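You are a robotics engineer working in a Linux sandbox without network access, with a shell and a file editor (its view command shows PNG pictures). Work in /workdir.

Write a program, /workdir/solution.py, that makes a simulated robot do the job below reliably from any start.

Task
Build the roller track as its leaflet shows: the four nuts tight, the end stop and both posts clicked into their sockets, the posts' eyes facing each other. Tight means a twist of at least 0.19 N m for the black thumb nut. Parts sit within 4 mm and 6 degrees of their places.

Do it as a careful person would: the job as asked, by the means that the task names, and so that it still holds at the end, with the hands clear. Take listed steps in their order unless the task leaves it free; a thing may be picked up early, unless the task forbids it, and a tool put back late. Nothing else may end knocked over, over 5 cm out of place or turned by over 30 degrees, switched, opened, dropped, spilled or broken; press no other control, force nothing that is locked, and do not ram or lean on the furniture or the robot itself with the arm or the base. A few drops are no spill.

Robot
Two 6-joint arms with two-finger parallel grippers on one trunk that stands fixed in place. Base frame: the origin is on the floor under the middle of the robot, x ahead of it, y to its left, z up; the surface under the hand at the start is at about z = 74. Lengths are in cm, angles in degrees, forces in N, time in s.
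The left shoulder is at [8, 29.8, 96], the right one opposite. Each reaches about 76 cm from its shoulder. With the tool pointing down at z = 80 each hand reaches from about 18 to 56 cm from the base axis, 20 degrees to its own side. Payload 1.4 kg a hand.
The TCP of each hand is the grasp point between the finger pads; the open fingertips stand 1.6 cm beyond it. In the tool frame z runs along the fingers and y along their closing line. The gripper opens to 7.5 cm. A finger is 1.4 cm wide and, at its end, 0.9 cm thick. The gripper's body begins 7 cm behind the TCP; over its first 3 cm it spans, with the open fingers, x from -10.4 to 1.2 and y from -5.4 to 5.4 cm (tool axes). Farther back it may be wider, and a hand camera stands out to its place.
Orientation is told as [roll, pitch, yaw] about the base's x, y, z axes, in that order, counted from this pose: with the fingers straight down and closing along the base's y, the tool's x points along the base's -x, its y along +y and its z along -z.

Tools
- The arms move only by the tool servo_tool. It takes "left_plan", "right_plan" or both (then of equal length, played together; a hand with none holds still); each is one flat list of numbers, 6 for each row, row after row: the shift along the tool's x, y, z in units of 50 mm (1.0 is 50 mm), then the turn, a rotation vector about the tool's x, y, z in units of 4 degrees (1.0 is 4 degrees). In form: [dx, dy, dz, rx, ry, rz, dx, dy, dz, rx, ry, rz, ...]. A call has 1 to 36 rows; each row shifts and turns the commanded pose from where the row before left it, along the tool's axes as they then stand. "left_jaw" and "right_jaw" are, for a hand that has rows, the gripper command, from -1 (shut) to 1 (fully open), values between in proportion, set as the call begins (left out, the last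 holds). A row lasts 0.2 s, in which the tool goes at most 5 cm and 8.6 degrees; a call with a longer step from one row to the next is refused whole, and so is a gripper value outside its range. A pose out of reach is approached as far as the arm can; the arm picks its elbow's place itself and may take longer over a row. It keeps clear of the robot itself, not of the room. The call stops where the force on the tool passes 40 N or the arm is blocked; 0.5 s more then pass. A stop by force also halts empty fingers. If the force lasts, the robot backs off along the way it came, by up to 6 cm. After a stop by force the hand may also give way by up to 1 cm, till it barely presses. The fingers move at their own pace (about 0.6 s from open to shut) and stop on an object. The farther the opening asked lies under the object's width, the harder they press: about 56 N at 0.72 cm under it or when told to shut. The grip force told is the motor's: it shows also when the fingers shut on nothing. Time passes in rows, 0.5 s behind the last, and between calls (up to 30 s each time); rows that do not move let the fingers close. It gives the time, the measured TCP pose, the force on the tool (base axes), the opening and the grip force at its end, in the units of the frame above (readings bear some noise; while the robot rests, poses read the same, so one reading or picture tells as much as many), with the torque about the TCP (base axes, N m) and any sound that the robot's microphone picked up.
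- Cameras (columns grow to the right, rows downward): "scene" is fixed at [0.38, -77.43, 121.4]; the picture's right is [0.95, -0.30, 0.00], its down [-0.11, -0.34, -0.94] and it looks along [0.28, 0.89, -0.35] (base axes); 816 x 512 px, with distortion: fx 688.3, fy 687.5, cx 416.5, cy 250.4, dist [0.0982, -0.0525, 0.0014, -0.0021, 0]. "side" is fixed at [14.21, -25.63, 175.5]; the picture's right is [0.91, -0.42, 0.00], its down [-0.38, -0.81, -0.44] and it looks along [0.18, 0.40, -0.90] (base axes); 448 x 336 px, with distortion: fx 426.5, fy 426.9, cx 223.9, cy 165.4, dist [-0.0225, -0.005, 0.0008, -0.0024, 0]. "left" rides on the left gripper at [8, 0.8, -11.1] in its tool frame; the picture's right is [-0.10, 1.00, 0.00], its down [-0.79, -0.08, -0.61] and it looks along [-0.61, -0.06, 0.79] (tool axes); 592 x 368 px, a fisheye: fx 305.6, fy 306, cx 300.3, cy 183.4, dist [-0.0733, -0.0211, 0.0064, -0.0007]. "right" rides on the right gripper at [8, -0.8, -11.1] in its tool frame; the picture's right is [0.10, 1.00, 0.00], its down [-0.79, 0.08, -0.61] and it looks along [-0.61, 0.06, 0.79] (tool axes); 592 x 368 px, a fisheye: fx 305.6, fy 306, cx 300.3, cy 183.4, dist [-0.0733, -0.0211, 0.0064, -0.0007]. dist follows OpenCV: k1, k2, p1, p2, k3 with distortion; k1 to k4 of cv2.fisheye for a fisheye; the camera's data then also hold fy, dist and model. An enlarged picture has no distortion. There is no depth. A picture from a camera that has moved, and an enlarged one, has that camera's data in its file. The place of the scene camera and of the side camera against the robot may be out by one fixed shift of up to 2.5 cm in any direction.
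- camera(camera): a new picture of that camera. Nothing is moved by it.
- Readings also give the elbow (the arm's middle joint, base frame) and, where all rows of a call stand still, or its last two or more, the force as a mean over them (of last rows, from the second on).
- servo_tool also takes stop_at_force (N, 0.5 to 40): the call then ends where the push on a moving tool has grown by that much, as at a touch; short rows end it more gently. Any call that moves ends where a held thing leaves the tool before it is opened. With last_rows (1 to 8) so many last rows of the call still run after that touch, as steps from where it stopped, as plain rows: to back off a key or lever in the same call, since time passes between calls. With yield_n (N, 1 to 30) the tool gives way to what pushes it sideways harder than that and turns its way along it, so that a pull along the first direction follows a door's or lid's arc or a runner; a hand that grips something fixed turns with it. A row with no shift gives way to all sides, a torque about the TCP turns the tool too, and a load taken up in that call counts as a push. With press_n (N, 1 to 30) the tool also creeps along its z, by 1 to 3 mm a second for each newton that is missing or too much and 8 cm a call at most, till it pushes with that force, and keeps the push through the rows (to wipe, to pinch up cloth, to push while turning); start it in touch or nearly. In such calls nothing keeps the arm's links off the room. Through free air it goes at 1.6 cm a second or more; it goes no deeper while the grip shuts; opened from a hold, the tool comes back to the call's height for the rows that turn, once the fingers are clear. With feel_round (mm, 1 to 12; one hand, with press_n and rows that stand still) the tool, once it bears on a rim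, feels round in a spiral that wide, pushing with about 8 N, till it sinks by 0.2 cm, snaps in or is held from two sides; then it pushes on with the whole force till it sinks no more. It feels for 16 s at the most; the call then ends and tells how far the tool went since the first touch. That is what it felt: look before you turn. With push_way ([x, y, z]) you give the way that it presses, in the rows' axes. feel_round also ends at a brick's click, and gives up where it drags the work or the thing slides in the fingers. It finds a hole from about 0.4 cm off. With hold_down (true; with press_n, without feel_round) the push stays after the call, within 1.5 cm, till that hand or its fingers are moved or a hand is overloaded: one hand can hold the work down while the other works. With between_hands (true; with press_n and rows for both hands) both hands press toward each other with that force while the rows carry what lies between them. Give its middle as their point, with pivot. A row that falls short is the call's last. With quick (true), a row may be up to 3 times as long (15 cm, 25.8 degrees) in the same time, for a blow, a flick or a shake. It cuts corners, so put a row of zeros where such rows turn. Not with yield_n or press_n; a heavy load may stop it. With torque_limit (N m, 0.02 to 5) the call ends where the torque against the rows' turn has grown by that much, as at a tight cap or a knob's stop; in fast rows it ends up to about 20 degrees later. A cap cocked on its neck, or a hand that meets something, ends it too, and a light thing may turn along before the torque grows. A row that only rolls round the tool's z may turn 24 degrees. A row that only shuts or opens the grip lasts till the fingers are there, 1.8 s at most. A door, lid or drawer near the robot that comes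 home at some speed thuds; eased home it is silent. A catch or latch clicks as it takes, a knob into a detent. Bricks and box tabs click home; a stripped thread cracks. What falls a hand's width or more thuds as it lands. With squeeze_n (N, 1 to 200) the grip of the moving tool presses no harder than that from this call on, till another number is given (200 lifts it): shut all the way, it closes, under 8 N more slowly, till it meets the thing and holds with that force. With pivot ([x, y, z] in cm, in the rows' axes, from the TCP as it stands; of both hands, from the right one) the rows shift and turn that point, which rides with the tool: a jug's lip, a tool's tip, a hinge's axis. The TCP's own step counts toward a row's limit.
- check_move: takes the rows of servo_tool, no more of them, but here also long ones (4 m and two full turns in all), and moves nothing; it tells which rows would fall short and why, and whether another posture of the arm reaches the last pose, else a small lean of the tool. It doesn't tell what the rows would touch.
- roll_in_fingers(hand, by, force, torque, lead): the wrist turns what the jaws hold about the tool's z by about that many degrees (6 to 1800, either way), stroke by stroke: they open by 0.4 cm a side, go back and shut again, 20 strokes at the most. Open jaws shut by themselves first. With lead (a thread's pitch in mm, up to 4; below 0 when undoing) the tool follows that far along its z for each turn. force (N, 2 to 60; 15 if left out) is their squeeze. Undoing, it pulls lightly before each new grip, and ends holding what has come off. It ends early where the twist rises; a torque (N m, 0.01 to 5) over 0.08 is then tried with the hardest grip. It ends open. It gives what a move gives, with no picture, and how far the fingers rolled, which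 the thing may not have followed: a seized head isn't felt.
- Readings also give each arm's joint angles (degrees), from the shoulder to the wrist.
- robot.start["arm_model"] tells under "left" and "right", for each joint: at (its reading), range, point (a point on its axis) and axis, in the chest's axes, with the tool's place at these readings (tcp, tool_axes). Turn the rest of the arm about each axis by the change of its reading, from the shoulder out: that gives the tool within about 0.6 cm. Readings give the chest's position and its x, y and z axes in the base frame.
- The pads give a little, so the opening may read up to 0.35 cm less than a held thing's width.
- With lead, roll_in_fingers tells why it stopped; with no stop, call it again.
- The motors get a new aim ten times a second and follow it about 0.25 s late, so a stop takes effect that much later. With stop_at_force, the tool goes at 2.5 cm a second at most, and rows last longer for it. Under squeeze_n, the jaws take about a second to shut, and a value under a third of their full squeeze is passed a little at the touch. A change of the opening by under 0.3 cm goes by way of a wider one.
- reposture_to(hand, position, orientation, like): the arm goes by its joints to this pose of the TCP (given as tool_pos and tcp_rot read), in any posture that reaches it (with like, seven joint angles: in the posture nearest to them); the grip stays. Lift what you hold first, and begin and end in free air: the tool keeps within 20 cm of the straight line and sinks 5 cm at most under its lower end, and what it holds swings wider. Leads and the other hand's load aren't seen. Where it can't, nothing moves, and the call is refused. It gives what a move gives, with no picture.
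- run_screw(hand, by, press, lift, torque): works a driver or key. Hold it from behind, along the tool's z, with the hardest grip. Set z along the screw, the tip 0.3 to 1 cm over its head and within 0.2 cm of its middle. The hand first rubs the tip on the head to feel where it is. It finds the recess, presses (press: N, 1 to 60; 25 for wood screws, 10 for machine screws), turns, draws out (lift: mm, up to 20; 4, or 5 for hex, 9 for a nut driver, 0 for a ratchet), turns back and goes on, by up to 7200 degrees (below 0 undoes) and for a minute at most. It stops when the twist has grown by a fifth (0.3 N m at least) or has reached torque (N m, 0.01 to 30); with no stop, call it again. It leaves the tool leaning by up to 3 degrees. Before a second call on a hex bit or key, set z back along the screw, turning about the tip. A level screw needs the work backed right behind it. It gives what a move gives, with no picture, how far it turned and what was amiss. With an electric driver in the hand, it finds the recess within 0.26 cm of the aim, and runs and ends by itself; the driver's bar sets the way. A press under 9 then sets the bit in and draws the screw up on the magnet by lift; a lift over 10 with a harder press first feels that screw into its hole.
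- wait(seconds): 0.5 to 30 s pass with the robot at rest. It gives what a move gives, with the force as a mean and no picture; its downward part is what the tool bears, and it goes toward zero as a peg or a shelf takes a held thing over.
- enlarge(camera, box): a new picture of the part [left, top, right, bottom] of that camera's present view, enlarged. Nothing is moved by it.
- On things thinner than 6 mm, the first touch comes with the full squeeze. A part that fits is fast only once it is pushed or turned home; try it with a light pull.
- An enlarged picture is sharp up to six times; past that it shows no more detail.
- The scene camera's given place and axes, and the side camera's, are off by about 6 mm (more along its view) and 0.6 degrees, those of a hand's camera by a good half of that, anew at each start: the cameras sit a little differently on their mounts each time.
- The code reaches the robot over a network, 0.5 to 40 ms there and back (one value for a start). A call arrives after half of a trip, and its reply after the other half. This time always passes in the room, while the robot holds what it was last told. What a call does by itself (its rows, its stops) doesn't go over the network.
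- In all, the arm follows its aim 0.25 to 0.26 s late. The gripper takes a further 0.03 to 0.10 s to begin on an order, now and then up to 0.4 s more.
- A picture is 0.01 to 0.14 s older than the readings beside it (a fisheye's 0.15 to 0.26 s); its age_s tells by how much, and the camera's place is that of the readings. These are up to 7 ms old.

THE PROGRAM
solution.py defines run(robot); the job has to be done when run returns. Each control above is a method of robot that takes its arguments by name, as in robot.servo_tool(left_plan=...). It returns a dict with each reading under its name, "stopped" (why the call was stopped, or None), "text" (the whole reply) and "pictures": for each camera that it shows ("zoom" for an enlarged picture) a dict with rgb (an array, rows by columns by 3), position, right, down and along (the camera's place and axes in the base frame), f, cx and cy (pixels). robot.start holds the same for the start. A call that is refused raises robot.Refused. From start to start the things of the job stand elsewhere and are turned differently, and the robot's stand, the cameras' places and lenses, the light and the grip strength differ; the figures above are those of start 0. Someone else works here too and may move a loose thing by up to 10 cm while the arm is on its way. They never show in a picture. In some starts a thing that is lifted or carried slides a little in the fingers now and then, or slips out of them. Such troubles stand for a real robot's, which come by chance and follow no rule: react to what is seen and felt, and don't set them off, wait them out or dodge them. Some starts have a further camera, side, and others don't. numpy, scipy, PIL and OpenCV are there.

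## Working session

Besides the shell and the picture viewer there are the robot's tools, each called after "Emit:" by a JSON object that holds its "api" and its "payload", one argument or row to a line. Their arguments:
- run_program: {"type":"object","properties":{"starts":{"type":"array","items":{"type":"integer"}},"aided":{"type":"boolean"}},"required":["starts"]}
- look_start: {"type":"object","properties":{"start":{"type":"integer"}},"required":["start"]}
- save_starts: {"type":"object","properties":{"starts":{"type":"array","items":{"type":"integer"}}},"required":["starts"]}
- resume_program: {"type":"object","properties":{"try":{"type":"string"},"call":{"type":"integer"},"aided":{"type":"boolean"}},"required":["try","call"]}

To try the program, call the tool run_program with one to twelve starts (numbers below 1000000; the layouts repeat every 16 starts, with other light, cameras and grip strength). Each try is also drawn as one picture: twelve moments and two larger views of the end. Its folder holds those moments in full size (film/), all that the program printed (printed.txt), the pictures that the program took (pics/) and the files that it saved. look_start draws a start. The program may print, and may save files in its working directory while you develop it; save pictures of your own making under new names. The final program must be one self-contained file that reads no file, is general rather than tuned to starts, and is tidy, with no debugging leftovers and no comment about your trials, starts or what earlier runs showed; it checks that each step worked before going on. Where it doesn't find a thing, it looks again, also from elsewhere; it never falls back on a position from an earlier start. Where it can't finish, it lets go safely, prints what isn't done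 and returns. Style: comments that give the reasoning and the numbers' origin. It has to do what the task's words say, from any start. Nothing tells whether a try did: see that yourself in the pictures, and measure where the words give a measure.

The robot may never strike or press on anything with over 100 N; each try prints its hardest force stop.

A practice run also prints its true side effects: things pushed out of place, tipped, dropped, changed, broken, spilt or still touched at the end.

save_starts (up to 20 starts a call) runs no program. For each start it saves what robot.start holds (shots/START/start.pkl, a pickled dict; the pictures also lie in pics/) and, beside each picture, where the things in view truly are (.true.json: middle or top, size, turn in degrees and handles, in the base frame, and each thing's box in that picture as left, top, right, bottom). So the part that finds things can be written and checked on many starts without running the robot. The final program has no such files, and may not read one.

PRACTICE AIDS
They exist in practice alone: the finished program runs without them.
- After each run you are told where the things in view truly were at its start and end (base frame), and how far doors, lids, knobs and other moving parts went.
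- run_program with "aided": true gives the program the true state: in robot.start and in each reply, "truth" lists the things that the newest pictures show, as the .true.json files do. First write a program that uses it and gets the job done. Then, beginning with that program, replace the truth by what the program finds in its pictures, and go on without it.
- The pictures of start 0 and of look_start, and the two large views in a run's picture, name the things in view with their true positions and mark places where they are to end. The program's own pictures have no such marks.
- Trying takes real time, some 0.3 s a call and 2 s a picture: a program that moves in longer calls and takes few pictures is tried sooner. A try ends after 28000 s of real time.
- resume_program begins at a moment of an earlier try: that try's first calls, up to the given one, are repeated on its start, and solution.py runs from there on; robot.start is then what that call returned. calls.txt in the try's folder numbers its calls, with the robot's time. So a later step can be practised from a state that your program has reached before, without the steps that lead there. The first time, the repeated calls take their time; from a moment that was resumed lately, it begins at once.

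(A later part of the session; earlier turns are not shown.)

```bash
cd /workdir; cat src/70_hands.py | head -330
```

```text
# ------------------------------------------------------------------------------------------------ taking and setting

def snapped(arm):
    """Whether a part was heard to snap into its socket, and not to pop out again."""
    return "snap" in arm.heard.split("pop")[-1]


IN_PADS = (1, 0, 1, 0, 1, 0)  # the shifts and the turn, in the tool's axes, that the shut fingers do not take out
BEARING = 12  # N: a force that reads more than this is not the joints' friction alone
THREAD = 0.55  # how far over the rail a nut rests before it is turned
TIGHT = 0.4  # N m: the task's 0.19, up to 0.1 of the wrist's own friction in the reading, and as much for its noise


class Hands(Planner):
    """The single moves, each guided by pictures and checked by them, by the fingers' opening or by sound."""

    def locate(self, thing, view, rough):
        """Puts a resting thing, with all that it holds, where the view shows it; tells whether the view does."""
        group = [thing] + [t for t in self.things if t.holder is thing]
        spin = 0.01 if thing.kind == "nut" and tilt(thing.pose) < 45 else np.degrees(1 / thing.solid.radius)
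        doubt = np.array([1, 1, 0.6, 0.7, 0.7, 0.6 * spin]) * (0.7 if rough else 0.25)
        if thing.holder:
            doubt[2:5] = 0.005, 0.03, 0.03
        if rough:
            fit = best_fit(group, [view], doubt, spread(0, 1, 0.8), self.things)
            if fit.score < 0.5:
                fit = surest([fit, best_fit(group, [view], 1.5 * doubt, spread(0, 1, 1.7), self.things)])
        else:
            fit = Fit(group, [view], doubt, (0.3, 0.15, 0.08), self.things)
        LOG("locate", thing.kind, fit.x, fit.score, fit.count)
        if fit.score < least_score(thing.kind):
            return not rough and fit.count < 30  # too little of it is in view to tell
        thing.put(fit.pose, thing.holder)
        along = rough and thing.kind == "rail" and lengthwise(thing, view, self.others(thing))
        if along:
            thing.local = thing.local @ shift(along)
            starts = [(x, 0, 0, 0, 0, 0) for x in (0, -0.6, 0.6)]
            thing.put(best_fit(group, [view], doubt, starts, self.things).pose, None)
        return True

    def find(self, arm, thing, rough):
        """Looks at a resting thing and at what holds it. Returns how far it is from where it was expected."""
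        before, view = thing.bounds, arm.look(thing.bounds, 2.5 if rough or thing.holder else 1)
        for t, roughly in ((thing.holder, rough), (thing, rough and not thing.holder)):
            if t and not self.locate(t, view, roughly):
                raise Astray(t, "does not show where it was")
        return norm(thing.bounds - before).max()

    def berths(self, kind):
        """The empty places that holders have for a kind of part, as (holder, pose in it)."""
        places = {("bed", kind): SEATS.get(kind, []), ("rack", "plate"): IN_RACK, ("tray", "roller"): IN_TRAY}
        return [(holder, M) for holder in self.things for M in places.get((holder.kind, kind), [])
                if not self.occupant(holder, kind, M)]

    def occupant(self, holder, kind, place):
        return next((t for t in self.things if t.holder is holder and t.kind == kind
                     and norm(t.local[:2, 3] - place[:2, 3]) < 1), None)

    def seek(self, thing):
        """Finds a thing anew, first within the 10 cm that someone may have moved it, and notes what holds it."""
        kind, before, things = thing.kind, thing.pose, self.things
        self.things = [t for t in things if thing not in (t, t.holder)]
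        try:
            berths = [(holder, M @ shift(z=THREAD / 2 * (kind == "nut"))) for holder, M in self.berths(kind)]
            likely = [before] + [holder.pose @ M for holder, M in berths]
            below = thing.bounds * (1, 1, 0) + (0, 0, TABLE + 1)
            self.views = [self.close_view(below, yaw, 12) for yaw in (0, 60)]
            if kind == "plate":
                pose = self.lie_of_plate(below.mean(0), likely)
            else:
                found = self.gather(kind, 1, likely, True)[0]
                pose, holder = found.pose, self.under(found.middle)
                if kind == "nut" and found.middle[2] < TABLE + 4:
                    if holder:  # it is to be known against the nut
                        self.locate(holder, self.close_view(found.bounds, 0, 6), True)
                    pose = self.lie_of(found)
        finally:
            self.things, self.views = things, []
        pose = pose @ Rz(180 * (LOOKS[kind][0] == 180 and pose[:3, 0] @ before[:3, 0] < 0))
        thing.put(pose, None)
        LOG("SOUGHT", kind, thing.middle, tilt(pose))
        # A stop or post is set anew even if it stands in its socket, since only the snap tells that it is fast.
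        for holder, M in berths if kind not in STANDING else ():
            if norm(apply(holder.pose @ M, thing.solid.middle) - thing.middle) < 0.6:
                thing.local, thing.holder = M, holder
                if holder is self.bed and kind != "nut" and not self.seated(thing, self.close_view(thing.bounds, 0, 5)):
                    thing.put(pose, None)

    def see_grip(self, plan, views):
        """Measures how the held thing sits in the fingers, which centre it and square it but for its pitch.

        The hand's own camera tells its distance and pitch poorly, so without a second view what was known before
        counts for much, unless it has clearly slid.
        """
        thing, tool = plan.thing, views[0].tool
        thing.local = plan.grip
        along = 0.3 if thing.kind == "rail" else 0.02  # a rail's ends are too far off to be seen well at the pick
        doubt = (along, 0.04, 0.02, 0.2, 0.15, 0.25) if len(views) == 1 else (0.2, 0.04, 0.2, 0.3, 1, 0.3)
        fit = Fit([thing], views, doubt, (0.25, 0.15, 0.08), self.things, tool)
        starts = [(x, 0, z, 0, pitch, 0) for x, z in ((0, 0), (0, 0.45), (0.4, 0.2), (-0.4, 0.2))
                  for pitch in (0, -2.5, 2.5)]
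        slid = best_fit([thing], views, (0.4, 0.04, 0.3, 0.3, 3, 0.3), starts, self.things, tool, 0.3)
        LOG("grip", fit.x, fit.each, "or", slid.x, slid.each)
        if slid.score > (1.05 if len(views) > 1 else 1.1 if thing.kind == "nut" else 1.25) * fit.score:
            fit = slid
        if fit is slid or len(views) > 1:
            plan.grip = step(fit.x * IN_PADS) @ plan.grip
        thing.put(fit.pose, plan.arm)

    def watch(self, arm, points):
        """The parked hand's view of the other's work, set right by the bed that it shows: a list of one or none."""
        watcher = self.other(arm)
        view = watcher.look(apply(inv(watcher.fix), np.vstack([points, self.bed.bounds])), 1)
        view.fix, view.beside = watcher.fix, gripper(arm.pose, arm.width, SOLID_FINGERS) + [(CAMERA, arm.pose)]
        group, frame = [self.bed] + [thing for thing in self.things if thing.holder is self.bed], view.pose
        frame[:3, 3] = self.bed.middle
        doubt = 1.5, 1.5, 0.4, 0.8, 0.8, 0.8
        fit = Fit(group, [view], doubt, (0.5, 0.2, 0.08), self.things, frame)
        for reach in (0.8, 1.8):
            if fit.score < 0.55:
                fit = surest([fit, best_fit(group, [view], doubt, spread(0, 1, reach), self.things, frame)])
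        LOG("watch", fit.x, fit.score, fit.count)
        if fit.score < 0.45 or fit.count < 100:
            watcher.fix = np.eye(4)
            return []
        view.fix = watcher.fix = step(twist(inv(fit.move) @ view.fix))  # step keeps rounding errors from piling up
        return [view]

    def reach(self, plan, pose, width):
        """Hovers over a pose in the part's frame. Tells whether the part lies near enough to where the plan has it."""
        self.go(plan.arm, hover(plan.thing.pose @ pose), width=width)
        return self.find(plan.arm, plan.thing, True) < 1.5

    def pick(self, plan):
        arm, thing, grasp = plan.arm, plan.thing, plan.grasp
        M, top = thing.pose @ grasp.pick, TABLE + thing.heights.max()
        near = grasp.pick @ shift(z=(top + 0.6 - apply(M, (0, 0, TIP))[2]) / M[2, 2])  # fingertips just over the part
        self.missed.append(M)  # until it has worked
        for _ in range(3):
            arm.slide(thing.pose @ near, 1.5)
            moved = self.find(arm, thing, False)
            if moved > 1.5:
                raise Astray(thing, "has moved")
            if moved < 0.4:
                break
        arm.settle(thing.pose @ near, (0, 0, TIP), 0.15, 0.8)
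        M = thing.pose @ grasp.pick
        arm.slide(M, 1.5)
        if abs(arm.force[2]) > BEARING:
            arm.play([arm.q])
        else:
            arm.settle(M, (0, 0, TIP / 2), 0.12, 0.8, tries=2)
        LOG("down", twist(inv(M) @ arm.pose), arm.force)
        if norm(apply(arm.pose, (0, 0, TIP / 2)) - apply(M, (0, 0, TIP / 2))) > 0.6:
            raise Trouble("the hand does not get down to the " + thing.kind)
        # As a rolled hand shuts, its lower fingertip leaves the table; so it follows down, to keep the upper one low.
        sink = 0.02 * abs(grasp.roll) * (thing.kind in FLAT)
        arm.play([arm.inverse(shift(z=-sink) @ arm.forward(arm.goal))], 5, 0, squeeze_n=200)
        LOG("shut", arm.width, arm.reply[arm.side + "_grip_force"], twist(inv(M) @ arm.pose))
        if abs(arm.width - grasp.width + 0.1) > 0.35:
            raise Astray(thing, "is not rightly between the fingers, which shut to %.1f cm" % arm.width)
        self.missed.pop()
        plan.origin, plan.grip = M @ inv(grasp.hold), step(twist(inv(arm.pose) @ M) * IN_PADS) @ inv(grasp.hold)
        arm.held, arm.span, thing.holder, thing.local = thing, grasp.width, arm, plan.grip
        up = plan.origin[:3, 2] if thing.kind == "plate" and not plan.upright else np.array([0, 0, 1])
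        lifted = shift(*2.5 * up) @ M
        arm.slide(lifted if arm.margin(lifted) > -6 else shift(*unit(arm.base - M[:3, 3])) @ lifted, 1.3)  # in reach
        self.see_grip(plan, [arm.look(thing.bounds, 0.8)])

    def release(self, arm, holder):
        thing, arm.held = arm.held, None
        thing.put(thing.pose, holder)
        arm.jaws(arm.span + (1.5 if thing.kind in STANDING and holder else 0.7))  # a brush can pop it out of its socket
        arm.back_off()

    def set_down(self, plan):
        """Stands the held part on its spot. The soft arm is aimed 0.3 cm too low, so that the part surely bears."""
        arm, thing = plan.arm, plan.thing
        self.go(arm, shift(z=2.5) @ plan.goal @ inv(thing.local))
        self.see_grip(plan, [arm.look(thing.bounds, 0.8)])
        M = plan.goal @ inv(thing.local)
        arm.slide(shift(z=1) @ M, 1.5)
        arm.settle(M, thing.local[:3, 3], 0.3, 1, 1.0, 2)
        arm.nudge(M, thing.local[:3, 3], 9, -0.3)
        LOG("set", twist(inv(plan.goal) @ thing.pose), arm.force)
        self.release(arm, None)
        if plan.unsure:
            self.lost.append(thing)
        else:
            self.find(arm, thing, True)

    def take_over(self, arm, hold):
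        """Takes a plate from the other hand, by its own picture, as the arms disagree by millimetres and degrees."""
        giver = self.other(arm)
        plate = giver.held
        for _ in range(3):
            pose = plate.pose
            arm.slide(pose @ hold @ shift(z=-5.5), 2, width=4.5)
            view = arm.look(plate.bounds, 2)
            view.beside = gripper(giver.pose, giver.width, SOLID_FINGERS) + [(CAMERA, giver.pose)]
            starts = [(0, y, 0, roll, 0, 0) for y in (0, -0.7, 0.7) for roll in (0, -8, 8)]
            fit = best_fit([plate], [view], (0.4, 0.6, 0.4, 4, 1.5, 1.5), starts, self.things, pose @ shift(z=2.3))
            LOG("take over", arm.side, fit.x, fit.score, fit.count)
            pose = fit.pose if fit.score > 0.5 else pose
            arm.slide(pose @ hold, 1.5)
            arm.settle(pose @ hold, (0, 0, 0), 0.2, 1.5, tries=2)
            arm.jaws(0, 5, squeeze_n=200)
            giver.play([])  # tells if the plate has left it meanwhile
            LOG("shut", arm.width, giver.width, twist(inv(pose @ hold) @ arm.pose), arm.force, giver.force)
            if abs(arm.width - 0.5) < 0.3:
                giver.held, arm.held, arm.span, plate.holder, plate.local = None, plate, 0.6, arm, inv(hold)
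                giver.jaws(giver.span + 2.5)
                return giver.back_off(7)
            arm.jaws(4.5)
        raise Missing("one hand does not get the plate from the other")

    def turn_up(self, plan):
        """The other hand takes a plate that is held crosswise by its end, turns it notches up and hands it back."""
        arm, helper, lying = plan.arm, self.other(plan.arm), meeting(plan.arm, plan.grasp.lie)
        self.go(arm, lying @ inv(plan.thing.local))
        helper.travel(lying @ BY_END @ shift(z=-9), self.floor, width=4.5)
        self.take_over(helper, BY_END)
        helper.slide(meeting(arm, 0) @ BY_END, 2.5)
        self.take_over(arm, plan.upright.hold)
        plan.grasp, plan.upright, plan.origin, plan.grip = plan.upright, None, None, plan.thing.local
        self.see_grip(plan, [arm.look(plan.thing.bounds, 0.8)])

    def rake(self, plan, pull):
        """Puts the shut fingers behind a rail or a nut and draws it along."""
        arm, M = plan.arm, plan.thing.pose @ plan.hook
        self.missed += [M] * (plan.thing.kind == "nut")  # if it stays behind, another way is tried
        arm.slide(M @ shift(z=-2.5), 1.5)
        arm.settle(M @ shift(z=-2.5), (0, 0, TIP), 0.2, 1, tries=2)
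        arm.slide(M, 1.5)
        LOG("hook", twist(inv(M) @ arm.pose), arm.force)
        if norm((arm.pose - M)[:3, 3]) > 1.3:
            raise Astray(plan.thing, "is not where the fingers get behind it")
        self.lost.append(plan.thing)
        arm.slide(shift(*pull) @ M, 0.6)
        LOG("raked", twist(inv(shift(*pull) @ M) @ arm.pose), arm.force)
        arm.slide(shift(*pull * 0.9 + (0, 0, 4)) @ M, 1.5)
        plan.thing.local = plan.goal

    def misfit(self, thing, seat):
        """The steps of a part's ends from their places in the seat, in the bed's frame."""
        P = thing.solid.bounds[::2] * ((0, 1, 0) if thing.kind == "roller" else (1, 1, 0))
        return apply(inv(self.bed.pose) @ thing.pose, P) - apply(seat, P)

    def sight_seat(self, plan, rough=False):
        """One picture of the held part and the bed, which tells the one's place against the other."""
        thing, goal = plan.thing, self.bed.pose @ plan.seat
        view = plan.arm.look(np.vstack([thing.bounds, apply(goal, thing.solid.bounds),
                                        apply(goal, box(pair(4), pair(4), [0]))]), 1.5)
        if not (self.locate(self.bed, view, rough) or not rough and self.locate(self.bed, view, True)):
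            raise Astray(self.bed, "does not show where it was")
        self.see_grip(plan, [view] + self.watch(plan.arm, thing.bounds))

    def over_seat(self, plan, x=0.0, y=0.0, z=0.0):
        """The tool's pose that has the held part so far from its seat, along the bed's axes."""
        return self.bed.pose @ shift(x, y, z) @ plan.seat @ inv(plan.thing.local)

    def align(self, plan, aside):
        """Brings the held part to 0.4 cm over where it would meet its seat, and so far aside."""
        thing, part = plan.thing, PARTS[plan.thing.kind]
        sharp = np.array([0.5, 0.5, np.degrees(0.04 / norm(thing.solid.bounds[0, :2]))])
        for _ in range(4):
            off = self.misfit(thing, plan.seat) - (*aside, part.entry + 0.4)
            LOG("  off", off[[0, 3]].ravel(), plan.arm.force)
            there = norm(off[:, :2]).max() < 0.6 * part.play and abs(off[:, 2]).max() < 0.3
            if there or abs(plan.arm.force[2]) > BEARING:
                break
            square = norm((off - off.mean(0))[:, :2]).max() < 0.4 * part.play and np.ptp(off[:, 2]) < 0.2
            plan.arm.nudge(self.over_seat(plan, *aside, part.entry), thing.local[:3, 3], 9 if square else sharp, 0.4)

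    def insert(self, plan):
        """Tries the part in its seat with light pecks, each aimed by a new picture, and lowers it once it goes in."""
        arm, thing, part = plan.arm, plan.thing, PARTS[plan.thing.kind]
        self.go(arm, self.over_seat(plan, z=part.clear))
        arm.heard = ""
        self.sight_seat(plan, True)
        if thing.kind in STANDING:  # these come down clear of the nuts and rails, and in from outside
            out = unit(plan.seat[:2, 3]) * (2.4 if thing.kind == "stop" else 0.8)
            arm.slide(self.over_seat(plan, *out, part.clear), 1.5)
            arm.slide(self.over_seat(plan, *out, part.entry + 0.9), 1.5)
            self.sight_seat(plan)
            self.align(plan, out)
        arm.slide(self.over_seat(plan, z=part.entry + 0.6), 1.5)
        away = heading(inv(self.bed.pose) @ arm.pose)
        if thing.kind == "nut":  # it sinks only 0.45 cm, too little for pictures; so it first feels the stud's tip
            self.sight_seat(plan)
            self.peck(plan, apply(Rz(away), (0, 0.45, 0))[:2])
            arm.slide(self.over_seat(plan, z=part.entry + 0.6))
        # Later pecks go round the first one, beginning along the camera's direction, in which it is least sure.
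        for reach, angle in [(0, 0)] * 3 + [(1, a) for a in (0, 180, 60, 240, 120, 300)] + [(0, 0)]:
            aside = apply(Rz(away + angle), (reach * part.play, 0, 0))[:2]
            self.align(plan, aside)
            self.sight_seat(plan)
            self.peck(plan, aside)
            self.sight_seat(plan)
            LOG("peck", reach, angle, self.misfit(thing, plan.seat)[[0, 3]].ravel(), arm.force, arm.heard)
            if self.lower(plan):
                return
            arm.slide(self.over_seat(plan, *aside, part.entry + 0.6))
        raise Trouble("the %s does not go in" % thing.kind)

    def peck(self, plan, aside):
        """Lowers the held part, so far aside of its seat, to 0.5 cm under where it would meet it."""
        self.align(plan, aside)
        plan.arm.nudge(self.over_seat(plan, *aside, PARTS[plan.thing.kind].entry), plan.thing.local[:3, 3], 9, -0.5)
        plan.rim = max(plan.rim, plan.arm.pose[2, 3])
        LOG("landed", self.misfit(plan.thing, plan.seat)[[0, 3]].ravel(), plan.arm.force, plan.rim - plan.arm.pose[2, 3])

    def depth(self, plan):
        """How far the corners of the held part have gone in. For a nut the pictures may tell up to 0.15 cm too much."""
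        depth = PARTS[plan.thing.kind].entry - self.misfit(plan.thing, plan.seat)[:, 2]
        if plan.thing.kind == "nut":
            return np.full(4, max(depth.mean() - 0.15, plan.rim - plan.arm.pose[2, 3]))
        return depth

    def lower(self, plan):
        """Takes a part that has found its way in down to its seat; tells whether it got there."""
        arm, thing, depth = plan.arm, plan.thing, self.depth(plan)
        aside = norm(self.misfit(thing, plan.seat).mean(0)[:2])
        if thing.kind in STANDING:
            return depth.mean() > 0.12 and aside < 0.2 + max(depth.mean() - 0.25, 0) / 2 and self.click(plan)
        if depth.mean() > 0.08 and depth.min() < 0.25:  # the peck may only have fallen short
            arm.slide(shift(z=-0.3) @ arm.forward(arm.goal))
            depth = self.depth(plan) - 0.05  # the arm gives about so much
            LOG("deeper", depth[[0, 3]], arm.force)
        if thing.kind == "nut" or depth.min() < 0.25:  # a nut drops onto its thread by itself
```

```bash
cd /workdir; sed -n 330,430p src/70_hands.py; cat src/80_job.py
```

```text
        if thing.kind == "nut" or depth.min() < 0.25:  # a nut drops onto its thread by itself
            return depth.min() > 0.25 and aside < 0.55
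        arm.slide(self.over_seat(plan, z=-0.1), 0.8, stop_at_force=15)
        self.sight_seat(plan)
        LOG("lowered", self.misfit(thing, plan.seat)[[0, 3]].ravel(), arm.force, arm.reply["stopped"])
        return self.misfit(thing, plan.seat)[:, 2].max() < 0.4

    def click(self, plan):
        """Presses a part straight into its socket, harder step by step and with a wiggle, till it snaps."""
        arm, thing = plan.arm, plan.thing
        foot, force, height = thing.local[:3, 3], 4, self.misfit(thing, plan.seat)[:, 2].mean()
        while force <= 20 and not snapped(arm):
            wiggle = [(1, 0), (0, 1), (-1, 0), (0, -1), (0, 0)] if force > 4 else [(0, 0)]
            arm.bear(self.over_seat(plan, z=max(height - 0.1, 0)), foot, [(x, y, -force) for x, y in wiggle])
            before, height = height, self.misfit(thing, plan.seat)[:, 2].mean()
            LOG("press", force, self.misfit(thing, plan.seat)[[0, 3]].ravel(), arm.force, arm.heard)
            force += 4 * (before - height < 0.15)
            if height > 0.45 and norm(self.misfit(thing, plan.seat).mean(0)[:2]) > 0.35:  # it is sliding off the rim
                break
        arm.bear(self.over_seat(plan, z=height), foot, [(0, 0, 0)])
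        self.sight_seat(plan)
        LOG("pressed", self.misfit(thing, plan.seat)[[0, 3]].ravel(), arm.force, arm.heard)
        if not snapped(arm) and self.depth(plan).min() > 0.5:
            plan.presses += 1
            if plan.presses == 1:
                self.grip_higher(plan)
                return self.click(plan)
            if plan.presses == 4:
                raise Trouble("the %s does not snap in" % thing.kind)
        return snapped(arm)

    def grip_higher(self, plan):
        """Grips a part that stands loose in its socket 0.3 cm higher, in case a finger bears on a nut or a rail."""
        arm, thing, pose = plan.arm, plan.thing, plan.thing.pose
        arm.held = None
        arm.jaws(arm.span + 0.7)
        arm.nudge(arm.pose, (0, 0, 0), 9, 0.3)
        arm.jaws(0, 5)
        arm.held = thing
        plan.grip = thing.local = step(twist(inv(arm.pose) @ pose @ inv(plan.grip)) * IN_PADS) @ plan.grip
        LOG("higher", arm.width, self.misfit(thing, plan.seat)[[0, 3]].ravel(), inv(plan.grip)[:3, 3])

    def seated(self, thing, view):
        """Whether a view shows the part within the task's 0.4 cm of where it should be on the bed."""
        if not (self.locate(self.bed, view, False) or self.locate(self.bed, view, True)):
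            return False
        fit = Fit([thing], [view], (0.2, 0.2, 0.2, 1, 1, 1), (0.3, 0.15, 0.08), self.things)
        off = norm(apply(fit.move, thing.bounds[::2]) - thing.bounds[::2]).max()  # at the corners of its underside
        LOG("placed", thing.kind, fit.x, fit.score, fit.count, off)
        least = 0.55 if thing.kind in ("plate", "rail") else 0.4  # long edges also match by chance
        return fit.score > least and off < 0.4

    def confirm(self, arm, thing):
        if not (self.seated(thing, arm.look(thing.bounds, 4)) or
                any(self.seated(thing, self.close_view(thing.bounds, yaw, 5)) for yaw in (0, 70))):
            raise Astray(thing, "is not in its seat")

    def tighten(self, nut, arm, poses):
        """Runs a nut down in strokes of the wrist, then twists it in small steps till the torque reads TIGHT."""
        LOG("stroke", arm.side, len(poses), tilt(poses[0]))
        self.go(arm, self.bed.pose @ poses[0] @ shift(z=-2.5), width=3.8)
        self.locate(self.bed, arm.look(nut.bounds, 4), True)
        arm.slide(shift(z=0.15) @ self.bed.pose @ poses[0])
        # Each stroke sinks a little more than the thread's 0.1 cm a turn, to keep the nut on it.
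        path = [arm.inverse(shift(z=z) @ self.bed.pose @ M) for z, M in zip(np.linspace(0.15, 0, len(poses)), poses)]
        small_steps = [a + (b - a) * t for a, b in zip(path[:7], path[1:]) for t in (1 / 3, 2 / 3, 1)]
        snug = tight = False
        for _ in range(6 + 400 // len(path)):  # the thread takes six turns; this allows nine
            arm.jaws(0, 5, squeeze_n=50 if snug else 22)  # at 22 N the fingers ride over the nut's corners near TIGHT
            if arm.width < 1.9:
                raise Astray(nut, "is not on its stud")
            before = arm.torque[2], arm.width, apply(inv(self.bed.pose @ nut.local), arm.pose[:3, 3])  # dev
            if snug:
                for q in small_steps:  # the pads give so much that a step adds under 0.1 N m
                    earlier = arm.torque[2]
                    arm.play([q], 1)
                    LOG("  twist", q[5] - path[0][5], arm.q[5] - path[0][5], arm.torque, arm.heard)
                    tight = (earlier + arm.torque[2]) / 2 >= TIGHT
                    if tight:
                        break
                snug = arm.torque[2] > TIGHT / 2
                HOOK("tight", self, arm, path, tight)
            else:
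                snug = not arm.play(path[1:], 1, torque_limit=0.22)
            LOG("turn", _, *before, "->", arm.torque[2], apply(inv(self.bed.pose @ nut.local), arm.pose[:3, 3]), arm.force, arm.reply["stopped"], arm.heard)
            arm.jaws(3.8)
            arm.restart()
            if tight:
                nut.local = shift(*nut.local[:2, 3], RAIL_TOP)
                return arm.back_off(3)
            done = np.argmin([abs(q[5] - arm.q[5]) for q in path])
            arm.play(path[done::-1], 2)
            arm.rebase()
            if abs(arm.q - path[0]).max() > 0.5:
                arm.play(path[:1], 2)
        raise Trouble("the nut does not get tight")


# ---------------------------------------------------------------------------------------------------------------- job

MOVES, FAILURES = 16, 5  # for one seat; drags, relays and parts in the way can take half of these moves


class Job(Hands):
    """The order of the work, and what is done when a step goes wrong."""

    def carry_out(self, plan):
        """Carries out a plan, unless the part turns out to lie elsewhere."""
        arm, thing = plan.arm, plan.thing
        if not plan.grasp:
            pull = apply(plan.goal, plan.hook[:3, 3]) - apply(thing.pose, plan.hook[:3, 3])
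            if self.reach(plan, plan.hook, 0):
                self.rake(plan, pull)
        elif arm.held or self.reach(plan, plan.grasp.pick, plan.grasp.opening):
            if not arm.held:
                self.pick(plan)
            if plan.seat is None:
                return self.set_down(plan)
            if plan.upright:
                self.turn_up(plan)
            self.insert(plan)
            self.release(arm, self.bed)
            thing.local = shift(z=THREAD * (thing.kind == "nut")) @ plan.seat
            if thing.kind in STANDING and not snapped(arm):
                raise Astray(thing, "has popped out of its socket")

    def fill(self, kind, seat):
        """Gets a part of a kind into a seat, and makes sure of it. After any trouble it takes stock and goes on."""
        plan, arm, relays, failures, self.stuck = None, self.arms[0], 0, 0, []
        for _ in range(MOVES):
            try:
                # A plate or roller stays in the hand for another try, as it would not stay put on the table.
                if arm.held and arm.held.kind in LOOSE:
                    self.put_away(plan)
                while self.lost:
                    self.seek(self.lost[0])
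                    self.lost.pop(0)
                if not self.occupant(self.bed, kind, seat):
                    if not arm.held:
                        parts = [t for t in self.things if t.kind == kind and t.holder is not self.bed]
                        parts.sort(key=lambda t: norm(t.middle - self.arms[0].base))
                        plan = self.next_move(parts, seat, relays)
                        arm = plan.arm
                        relays += plan.seat is None and plan.hook is None and plan.thing.kind == kind
                        LOG("RAKE", arm.side, plan.cost, plan.thing.middle, plan.hook[:3, 3], tilt(plan.hook), plan.goal[:2, 3], heading(inv(plan.thing.pose) @ plan.goal)) if not plan.grasp else LOG("PLAN", plan.thing.kind, arm.side, plan.cost, plan.thing.middle, plan.grasp.hold[:3, 3], "tilt %.0f" % tilt(plan.grasp.hold), "lean %.0f %.0f" % (tilt(plan.thing.pose @ plan.grasp.pick), tilt(plan.goal @ plan.grasp.hold)), plan.grasp.roll, plan.grasp.swivel, plan.goal[:2, 3] if plan.seat is None else "")
                    self.carry_out(plan)
                thing = self.occupant(self.bed, kind, seat)
                if thing:
                    if kind == "nut":
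                        arm, poses = self.stroke(thing, arm)
                        self.tighten(thing, arm, poses)
                    return self.confirm(arm, thing)
            except Trouble as trouble:
                print("Trouble while putting in a %s: %s" % (kind, trouble))
                LOG("TROUBLE", trouble, arm.heard)
                self.free(trouble)
                CHECK(self, "trouble")
                failures += 1
                if failures == FAILURES or isinstance(trouble, Missing):
                    break
        if arm.held and plan.origin is not None:
            self.put_away(plan)
        raise Trouble("a %s could not be put in" % kind)

    def free(self, trouble):
        """Notes what has gone astray, and takes an empty hand away from the work."""
        if isinstance(trouble, Astray) and trouble.thing not in self.lost:
            self.lost.append(trouble.thing)
        for arm in self.arms:
            if arm.held in self.lost:
                arm.held.put(arm.held.pose, None)
                arm.held = None
            if not arm.held and arm.pose[2, 3] < TABLE + 12:
                arm.jaws(arm.width + 0.8)
                arm.back_off()

    def put_away(self, plan):
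        """Stands the held part on a free spot, or else where it came from."""
        arm, thing = plan.arm, plan.thing
        spots = self.spots(thing, SEATS[thing.kind][0]) if thing.kind in LOOSE else []
        M = self.best_goal(arm, thing, inv(thing.local), arm.span, spots, 25)[1]
        plan.goal = plan.origin if M is None else M @ thing.local
        self.set_down(plan)

    def inspect(self):
        """Looks at the finished track once more. Returns the parts that no view shows in their seats."""
        doubtful = [t for t in self.things if t.holder is self.bed and t.kind != "plate"]  # the rails hide the plates
        for yaw in (0, 70, -70):
            if doubtful:
                view = self.close_view(np.vstack([thing.bounds for thing in doubtful]), yaw, 3)
                doubtful = [thing for thing in doubtful if not self.seated(thing, view)]
        return doubtful

    def clear(self):
        """Takes both hands away. What could not be put away is first lowered where it is, till it touches."""
        for arm in sorted(self.arms, key=lambda arm: not arm.held):
            if arm.held:
                arm.slide(shift(z=TABLE - arm.held.bounds[:, 2].min()) @ arm.pose, 0.5, stop_at_force=BEARING)
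                self.release(arm, None)
            self.park(arm)


def run(robot):
    job, steps = Job(robot), [(kind, seat) for kind in PARTS for seat in SEATS[kind]]
    try:
        job.survey()
        COMPARE(job); CHECK(job, "survey")
        while steps:
            job.fill(*steps[0])
            CHECK(job, "%s%d" % (steps[0][0], 16 - len(steps)))
            steps.pop(0)
        for thing in job.inspect():
            print("The last look does not show a %s in its seat." % thing.kind)
    except (Trouble, robot.Refused) as trouble:
        print("Stopped:", trouble)
    print("Not done: " + ", ".join(kind for kind, _ in steps) if steps else "All parts are put in.")
    try:
        job.clear()
    except (Trouble, robot.Refused) as trouble:
        print("The hands are not drawn back:", trouble)
```

```bash
cd /workdir; sed -n 1,290p src/60_plan.py
```

```text
# ----------------------------------------------------------------------------------------------------------- planning

class Part:
    """How a kind of part is handled.

    widths gives, for each turn of the fingers' closing line from its y, how wide it is there. The TCP goes at height
    and at one of the offsets along the fingers' breadth. They may come askew by one of rolls and swivels, for the part
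    to right itself as they shut. It fits its seat in each of turns. At clear above the seat it is a centimetre over all
    that is built; it meets the seat at entry above it, and finds its way in when it is no more than play aside.
    """

    def __init__(self, widths, height, turns, clear, entry, play, offsets=(), rolls=(), swivels=()):
        self.widths, self.height, self.turns = widths, height, turns
        self.clear, self.entry, self.play = clear, entry, play
        self.offsets, self.rolls, self.swivels = ([0] + [a * s for a in sizes for s in SIGNS]
                                                  for sizes in (offsets, rolls, swivels))


PARTS = {  # in the leaflet's order
    "plate": Part({0: 0.6}, 3.9, (0, 180), 7.8, 4.6, 0.2, (1.8, 5.4), (5, 10, 15)),
    "roller": Part({90: 2.0}, 0.7, (0, 180), 3.9, 2.05, 0.2, (1, 1.4, 1.8), (5, 10, 15, 20)),
    "rail": Part({0: 1.6}, 1.8, (0, 180), 3.6, 2.2, 0.12, (3, 6, 9.5), (4, 8, 12)),
    "nut": Part(dict.fromkeys(range(0, 180, 20), 2.4), 1.95, range(0, 360, 20), 2.6, 1.0, 0.18, (), (6, 12, 17)),
    "stop": Part({90: 0.96, 0: 4.4}, 7.3, (0, 180), 8.2, 0.8, 0.13, (), (5, 10), (15, 30, 45)),
    "reflector": Part({0: 1.94, 90: 1.94}, 8.2, (0,), 7.0, 0.8, 0.13, (), (5,), (15, 30)),
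}
PARTS["sender"] = PARTS["reflector"]
SEATS = {
    "plate": [shift(0, GAUGE * s, BED_TOP) for s in SIGNS],
    "roller": [shift(x, 0, 4.4) for x in NOTCHES],
    "rail": [shift(0, GAUGE * s, PILLAR_TOP) for s in SIGNS],
    "nut": [shift(STUD_X * sx, GAUGE * sy, RAIL_TOP) for sx in SIGNS for sy in SIGNS],
    "stop": [shift(STUD_X, 0, BED_TOP)],
    "reflector": [shift(0, SOCKET_Y, BED_TOP) @ Rz(180)],
    "sender": [shift(0, -SOCKET_Y, BED_TOP)],
}
FLAT = ("rail", "nut")  # these are gripped with the fingertips nearly on the table


def clearance(bodies, things, least):
    """The narrowest gap between any of the (solid, pose) bodies and any of the things, up to least."""
    corners = np.array([apply(M, solid.bounds) for solid, M in bodies]).reshape(-1, 8, 3)
    for thing in things:
        back, (low, high) = inv(thing.pose), thing.solid.bounds[[0, -1]]
        C = apply(back, corners)
        for k in np.flatnonzero(((C.max(1) > low - least) & (C.min(1) < high + least)).all(1)):
            solid, N = bodies[k][0], back @ bodies[k][1]
            for a, P in ((thing.solid, apply(N, solid.points)), (solid, apply(inv(N), thing.solid.points))):
                P = P[((P > a.bounds[0] - least) & (P < a.bounds[-1] + least)).all(1)]
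                least = min(least, a.gap(P).min()) if len(P) else least
            if least < 0:
                return least
    return least


class Grasp:
    """pick is the tool's pose on the part as the fingers come, hold its pose once they have righted the part.

    Costs here and below are rough ranks of risk; a plan under 2 is an easy one.
    """

    def __init__(self, kind, yaw, offset, pitch, roll, swivel, last):
        part, flat = PARTS[kind], kind in FLAT
        self.width, lean = part.widths[yaw % 180], np.abs(np.sin(np.radians([pitch, roll])))
        # A leaning fingertip must be higher by what its corner dips. A post's head reaches out toward its eye.
        at = shift(y=0.2 * (kind in POSTS)) @ Rz(yaw) @ shift(offset, 0, part.height + flat * (0.6 * lean[0] - TIP))
        hand = Ry(pitch) @ shift(z=TIP * flat) @ DOWN
        slot = shift(z=(0.7 - part.height) * (kind == "plate"))  # a plate can only tilt about the rack's slot
        raised = shift(z=flat * lean[1] * (self.width / 2 + 0.6))
        self.pick = raised @ at @ Rz(swivel) @ slot @ Rx(roll) @ inv(slot) @ hand
        self.hold, self.roll, self.swivel = at @ hand, roll, swivel
        self.key = offset, pitch, 0 if last and kind == "nut" else yaw  # alike for grasps that end in the same poses
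        self.opening = self.width + (0.7 if kind == "roller" else 1.4 if flat else 2) + abs(swivel) / 20
        self.opening += abs(roll) / 12 * (kind == "plate")
        self.cost = (roll / {"roller": 25}.get(kind, 7)) ** 2 + (swivel / 25) ** 2
        self.cost += abs(pitch) / 50 + abs(offset) / 30 + (self.width > 3)
        if last:  # a leaning or off-centre hold makes a part harder to aim
            self.cost += (pitch / 30) ** 2 + (offset / 6) ** 2


def hover(M):
    """The pose back along the fingers from which a part is first looked at, with the fingertips over all parts."""
    return M @ shift(z=min(M[2, 3] - TABLE - 12.5, -5) / -M[2, 2])


@functools.lru_cache(None)
def grasps(kind, last):
    """All grasps, cheapest first; last tells that the part goes into its seat with them."""
    part, pitches = PARTS[kind], (0, -6, -12, -18, -26, -34, -42, 6, 12, 18, 24, 30)
    pitches += (-50, -58) if kind in STANDING else (3,) if kind == "roller" else ()
    choices = itertools.product(part.widths.items(), (0, 180), part.offsets, pitches, part.rolls, part.swivels)
    return sorted((Grasp(kind, yaw + half, offset, pitch, roll, swivel, last)
                   for (yaw, width), half, offset, pitch, roll, swivel in choices
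                   if width < 3 or not (roll or swivel)), key=lambda grasp: grasp.cost)


class Tipper:
    """A grasp on a fallen part, whose pads cross the part's axis at height and end beyond cm past it.

    The part is set down at put, pitched by lie, and comes to rest at rest; both have its middle over the origin.
    """
    roll = swivel = 0

    def __init__(self, kind, yaw, pitch, lie, height, beyond, width):
        at = shift(y=0.2 * (kind in POSTS and height > 6)) @ Rz(yaw) @ shift(z=height)
        self.pick = self.hold = at @ Ry(pitch) @ shift(z=TIP - beyond) @ DOWN
        self.width, self.opening = width, width + 1.4
        self.put, self.rest = (resting(kind, Ry(a)) for a in (lie, 90 * round(lie / 90) if kind == "nut" else lie))


def ways(kind, lies, *grips):
    """Tippers for each {pitch: lie} and (height, beyond, width), in all the turns that a part's shape makes alike."""
    period = {"nut": 20, "stop": 180}.get(kind, 90)
    return [[Tipper(kind, yaw, pitch, lie, height, beyond, width) for yaw in range(90 * (width < 1), 360, period)]
            for pitch, lie in lies.items() for height, beyond, width in grips]  # only the stop's blade is that thin


# For each way that a part can fall: the ways to tip it a quarter turn back, and those that only take it to a roomier
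# spot. Near the table the hand can lean 46 degrees toward its camera and 36 toward its palm. A nut tips by itself from
# its top onto its rim beyond 65 degrees, and onto its collar within 37 of upright; its lies leave 12 degrees to spare.
STAND_UP = dict.fromkeys((-54, -62, 48, 58), 0)
FALLS = {
    "nut": [(ways("nut", {-70: 24, -54: 12, 44: -24}, (0.9, 0.5, 2.4)),
             ways("nut", {-90: 90, 90: -90}, (0.9, 0.5, 2.4))),
            (ways("nut", {134: -103, -144: 102}, (0.5, 0.5, 2.4)),
             ways("nut", dict.fromkeys((180, 160, -160), 180), (0.5, 0.5, 2.4)))],
    "stop": [(ways("stop", STAND_UP, (6, 0.15, 4.4), (3.8, 0.4, 4.4), (5.3, 0.6, 0.96)),
              ways("stop", {-96: 96, -120: 96, 96: -96, 72: -96}, (5.5, 0.3, 4.4), (2.2, 0.6, 4.4)))],
} | {kind: [(ways(kind, STAND_UP, (7.3, 0.55, 1.94)),
             ways(kind, {-91: 91, -115: 91, 91: -91, 67: -91}, (7.3, 0.6, 1.94), (0.6, 0.6, 2.2)))] for kind in POSTS}


class Crosswise:
    """A grasp on the two long edges of a plate that lies with its y up (side 1) or down, the camera toward its -x.

    Both fingertips end at least beyond cm past the plate's underside.
    """
    swivel = 0

    def __init__(self, side, offset, pitch, roll, beyond):
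        dips = np.abs(np.sin(np.radians([pitch, roll]))) @ (-0.5, 2.3)
        self.pick = self.hold = (shift(offset, 0, 2.3) @ Rx(roll - 90 * side) @ shift(z=-0.3 - beyond - dips)
                                 @ Ry(pitch) @ shift(z=TIP) @ DOWN)
        self.width, self.opening, self.roll, self.lie = 4.6, 5.9, roll, 90 * side
        self.cost = 3 + (roll / 10) ** 2 + abs(pitch) / 30 + abs(offset) / 5 - 2 * beyond


BY_END = shift(-9, 0, 1.6) @ Ry(90)  # the tool's pose on a plate that it holds by 2.5 cm of its end


def meeting(arm, lie):
    """The pose of a plate, turned by lie about its length, where both hands reach it 13 degrees off all stops."""
    side = np.sign(arm.base[1])
    return shift(37, 5 * side, 94) @ Rz(50 * side) @ Ry(26) @ Rx(lie - 15 * side) @ shift(z=-2.3)


class Plan:
    """An arm takes a thing with a grasp to a goal: its seat in the bed's frame or, without one, a spot on the table.

    With no grasp it hooks the thing, the tool at hook in the thing's frame, and drags it there. bodies is the room
    that all this takes.
    """

    def __init__(self, cost, thing, arm, grasp, goal, bodies=(), hook=None):
        self.cost, self.thing, self.arm, self.grasp, self.goal = cost, thing, arm, grasp, goal
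        self.bodies, self.hook = list(bodies), hook
        self.seat = self.origin = self.grip = None  # origin is the thing's pose before the lift, grip that in the tool
        self.upright = None  # the grasp with which a plate goes on after it has been turned upright
        self.unsure = False  # whether the thing may come to rest otherwise than meant
        self.rim = -np.inf  # the tool's height when a nut lies on the tip of its stud
        self.presses = 0  # how often a part was pressed into its socket with the whole force and did not snap


CLEARING = 3.5  # the cost of first moving a small part out of the way


def tightness(bodies, things):
    """A cost for the gap to things of one sort, by its share of a comfortable one. Loose things are less well known."""
    need, extra = (0.8, 0) if things[0].holder or things[0].kind not in LOOSE else (1.5, things[0].kind in STANDING)
    share = (clearance(bodies, things, need + extra) - extra) / need
    return 4 * (1 - share) ** 2 if share > 0.12 else np.inf


def approach(arm, M, width, depth):
    """The hand's bodies on the last depth cm of its way to M."""
    return [body for back in (0, 2, 5, 8) if back <= depth for body in arm.bodies(M @ shift(z=-back), width)]


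def drawing(arm, M, pull, steps):
    """The shut hand's bodies as it comes to M, and at some steps along a pull from there."""
    return approach(arm, M, 0, 5) + [body for k in range(steps)
                                     for body in arm.bodies(shift(*pull * (k + 1) / steps) @ M, 0)]


class Planner(Scene):
    """Chooses the arm, the grasp and the moves for each part."""

    def strain(self, arm, *poses):
        """A cost for coming near a joint's stop, where there is little room to correct."""
        margin = np.inf
        for M in poses:
            margin = min(margin, arm.margin(M))
            if margin < 2:
                return np.inf
        return max(14 - margin, 0) / 10

    def crowding(self, bodies, thing):
        """A cost for the nearness of the table and of the other things to these bodies."""
        # The fingers may touch the table, whose height is known to some 0.4 cm.
        lowest = min(apply(M, solid.corners)[:, 2].min() - 1.4 * (solid in (PALM, CAMERA)) for solid, M in bodies)
        if lowest < TABLE - 0.4:
            return np.inf
        others = self.others(thing)
        loose = [t for t in others if not t.holder and t.kind in LOOSE]
        # So may they the floor that a fallen part lies on; and a rail may be laid on the tray's floor.
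        perched = not thing.holder and thing.heights.min() > 0.35 and lowest > TABLE + 0.4
        cost = tightness(bodies, [Thing(t.kind, t.pose, solid=BARE[t.kind])
                                  if perched and t.kind in BARE or (t.kind, thing.kind) == ("tray", "rail") else t
                                  for t in others if t not in loose])
        share = clearance([(GUARD, M) for solid, M in bodies if solid is PALM], [self.stand], 1.4) / 1.4
        cost += 8 * (1 - share) ** 2 if share > 0.12 else np.inf
        for t in loose if cost < np.inf else ():
            cost += min(tightness(bodies, [t]), np.inf if t.kind == "rail" or t in self.stuck else CLEARING)
        return cost

    def reaching(self, arm, thing, grasp):
        M = thing.pose @ grasp.pick
        return approach(arm, M, grasp.opening, 8) + [(thing.solid, M @ inv(grasp.hold))] * bool(grasp.swivel)

    def room(self, arm, thing, grasp):
        """A cost for what is in the way of a grasp or hides the thing just before it, and for its having failed."""
        M = thing.pose @ grasp.pick
        if thing.kind == "plate" and thing.holder:
            # Tilted away from the rack's middle, a plate wedges in its slot and takes the rack along.
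            if (thing.local @ grasp.pick @ inv(grasp.hold))[1, 2] * np.sign(thing.local[1, 3]) > 0.1:
                return np.inf
        cost = self.crowding(self.reaching(arm, thing, grasp), thing)
        if cost < np.inf and not thing.holder:
            cost += self.hiding(arm, thing, M @ shift(z=-2))
        return cost + self.failed(M)

    def hiding(self, arm, thing, M):
        """A cost for the share of a thing that others hide from the camera of a hand at M."""
        P, eye = apply(thing.pose, thing.solid.points[::3]), (M @ arm.mount)[:3, 3]
        hidden = [other.solid.hides(apply(inv(other.pose), P), apply(inv(other.pose), eye), 0.3)
                  for other in self.others(thing) if norm(other.middle - eye) < 15 + other.solid.radius]
        share = np.any(hidden, 0).mean() if hidden else 0
        return 3 * share / (1.4 - share)

    def failed(self, M):
        return 2 * sum(norm(twist(inv(F) @ M) / (1.5, 1.5, 1.5, 10, 10, 10)) < 1 for F in self.missed)

    def best_goal(self, arm, thing, hold, width, goals, bound):
        """The cost and the tool's pose of the best (cost, pose) goal, cheapest first, for a part that is held so."""
        part, ranked, best = PARTS[thing.kind], [], (np.inf, None)
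        for cost, goal in goals:
            if cost >= bound or len(ranked) >= 25:
                break
            cost += self.strain(arm, goal @ hold, shift(z=part.clear) @ goal @ hold)
            ranked += [(cost, goal @ hold)] if cost < bound else []
        for cost, M in sorted(ranked, key=first):
            if cost < min(best[0], bound):
                best = min(best, (cost + self.crowding(approach(arm, M, width + 0.7, 2), thing), M), key=first)
        return best

    def cheapest(self, thing, goals, last, bound=25.0):
        """The cheapest plan under a bound that takes a thing to one of the goals, or only lifts it; or None."""
        best, known, pose, least = None, {}, thing.pose, goals[0] if goals else (0, None)
        for grasp, arm in itertools.product(grasps(thing.kind, last), self.arms):
            if grasp.cost + least[0] >= bound:
                break
            key = arm.side, grasp.key
            cost = grasp.cost + known.get(key, least)[0]
            if cost < bound:
                own = grasp.cost + self.strain(arm, pose @ grasp.pick, hover(pose @ grasp.pick))
                if goals and own + least[0] < bound and key not in known:
                    known[key] = self.best_goal(arm, thing, grasp.hold, grasp.width, goals, bound)
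                cost = own + known.get(key, least)[0]
            if cost < bound:
                cost += self.room(arm, thing, grasp)
            if cost < bound:
                best = Plan(cost, thing, arm, grasp, known[key][1] @ inv(grasp.hold) if goals else None)
                bound = cost - 0.3
        if best and goals:
            best.bodies = self.reaching(best.arm, thing, best.grasp)
            best.bodies += approach(best.arm, best.goal @ best.grasp.hold, best.grasp.width + 0.7, 2)
        return best

    def seatings(self, kind, seat):
        """The poses in which a part fills its seat, with their costs."""
```

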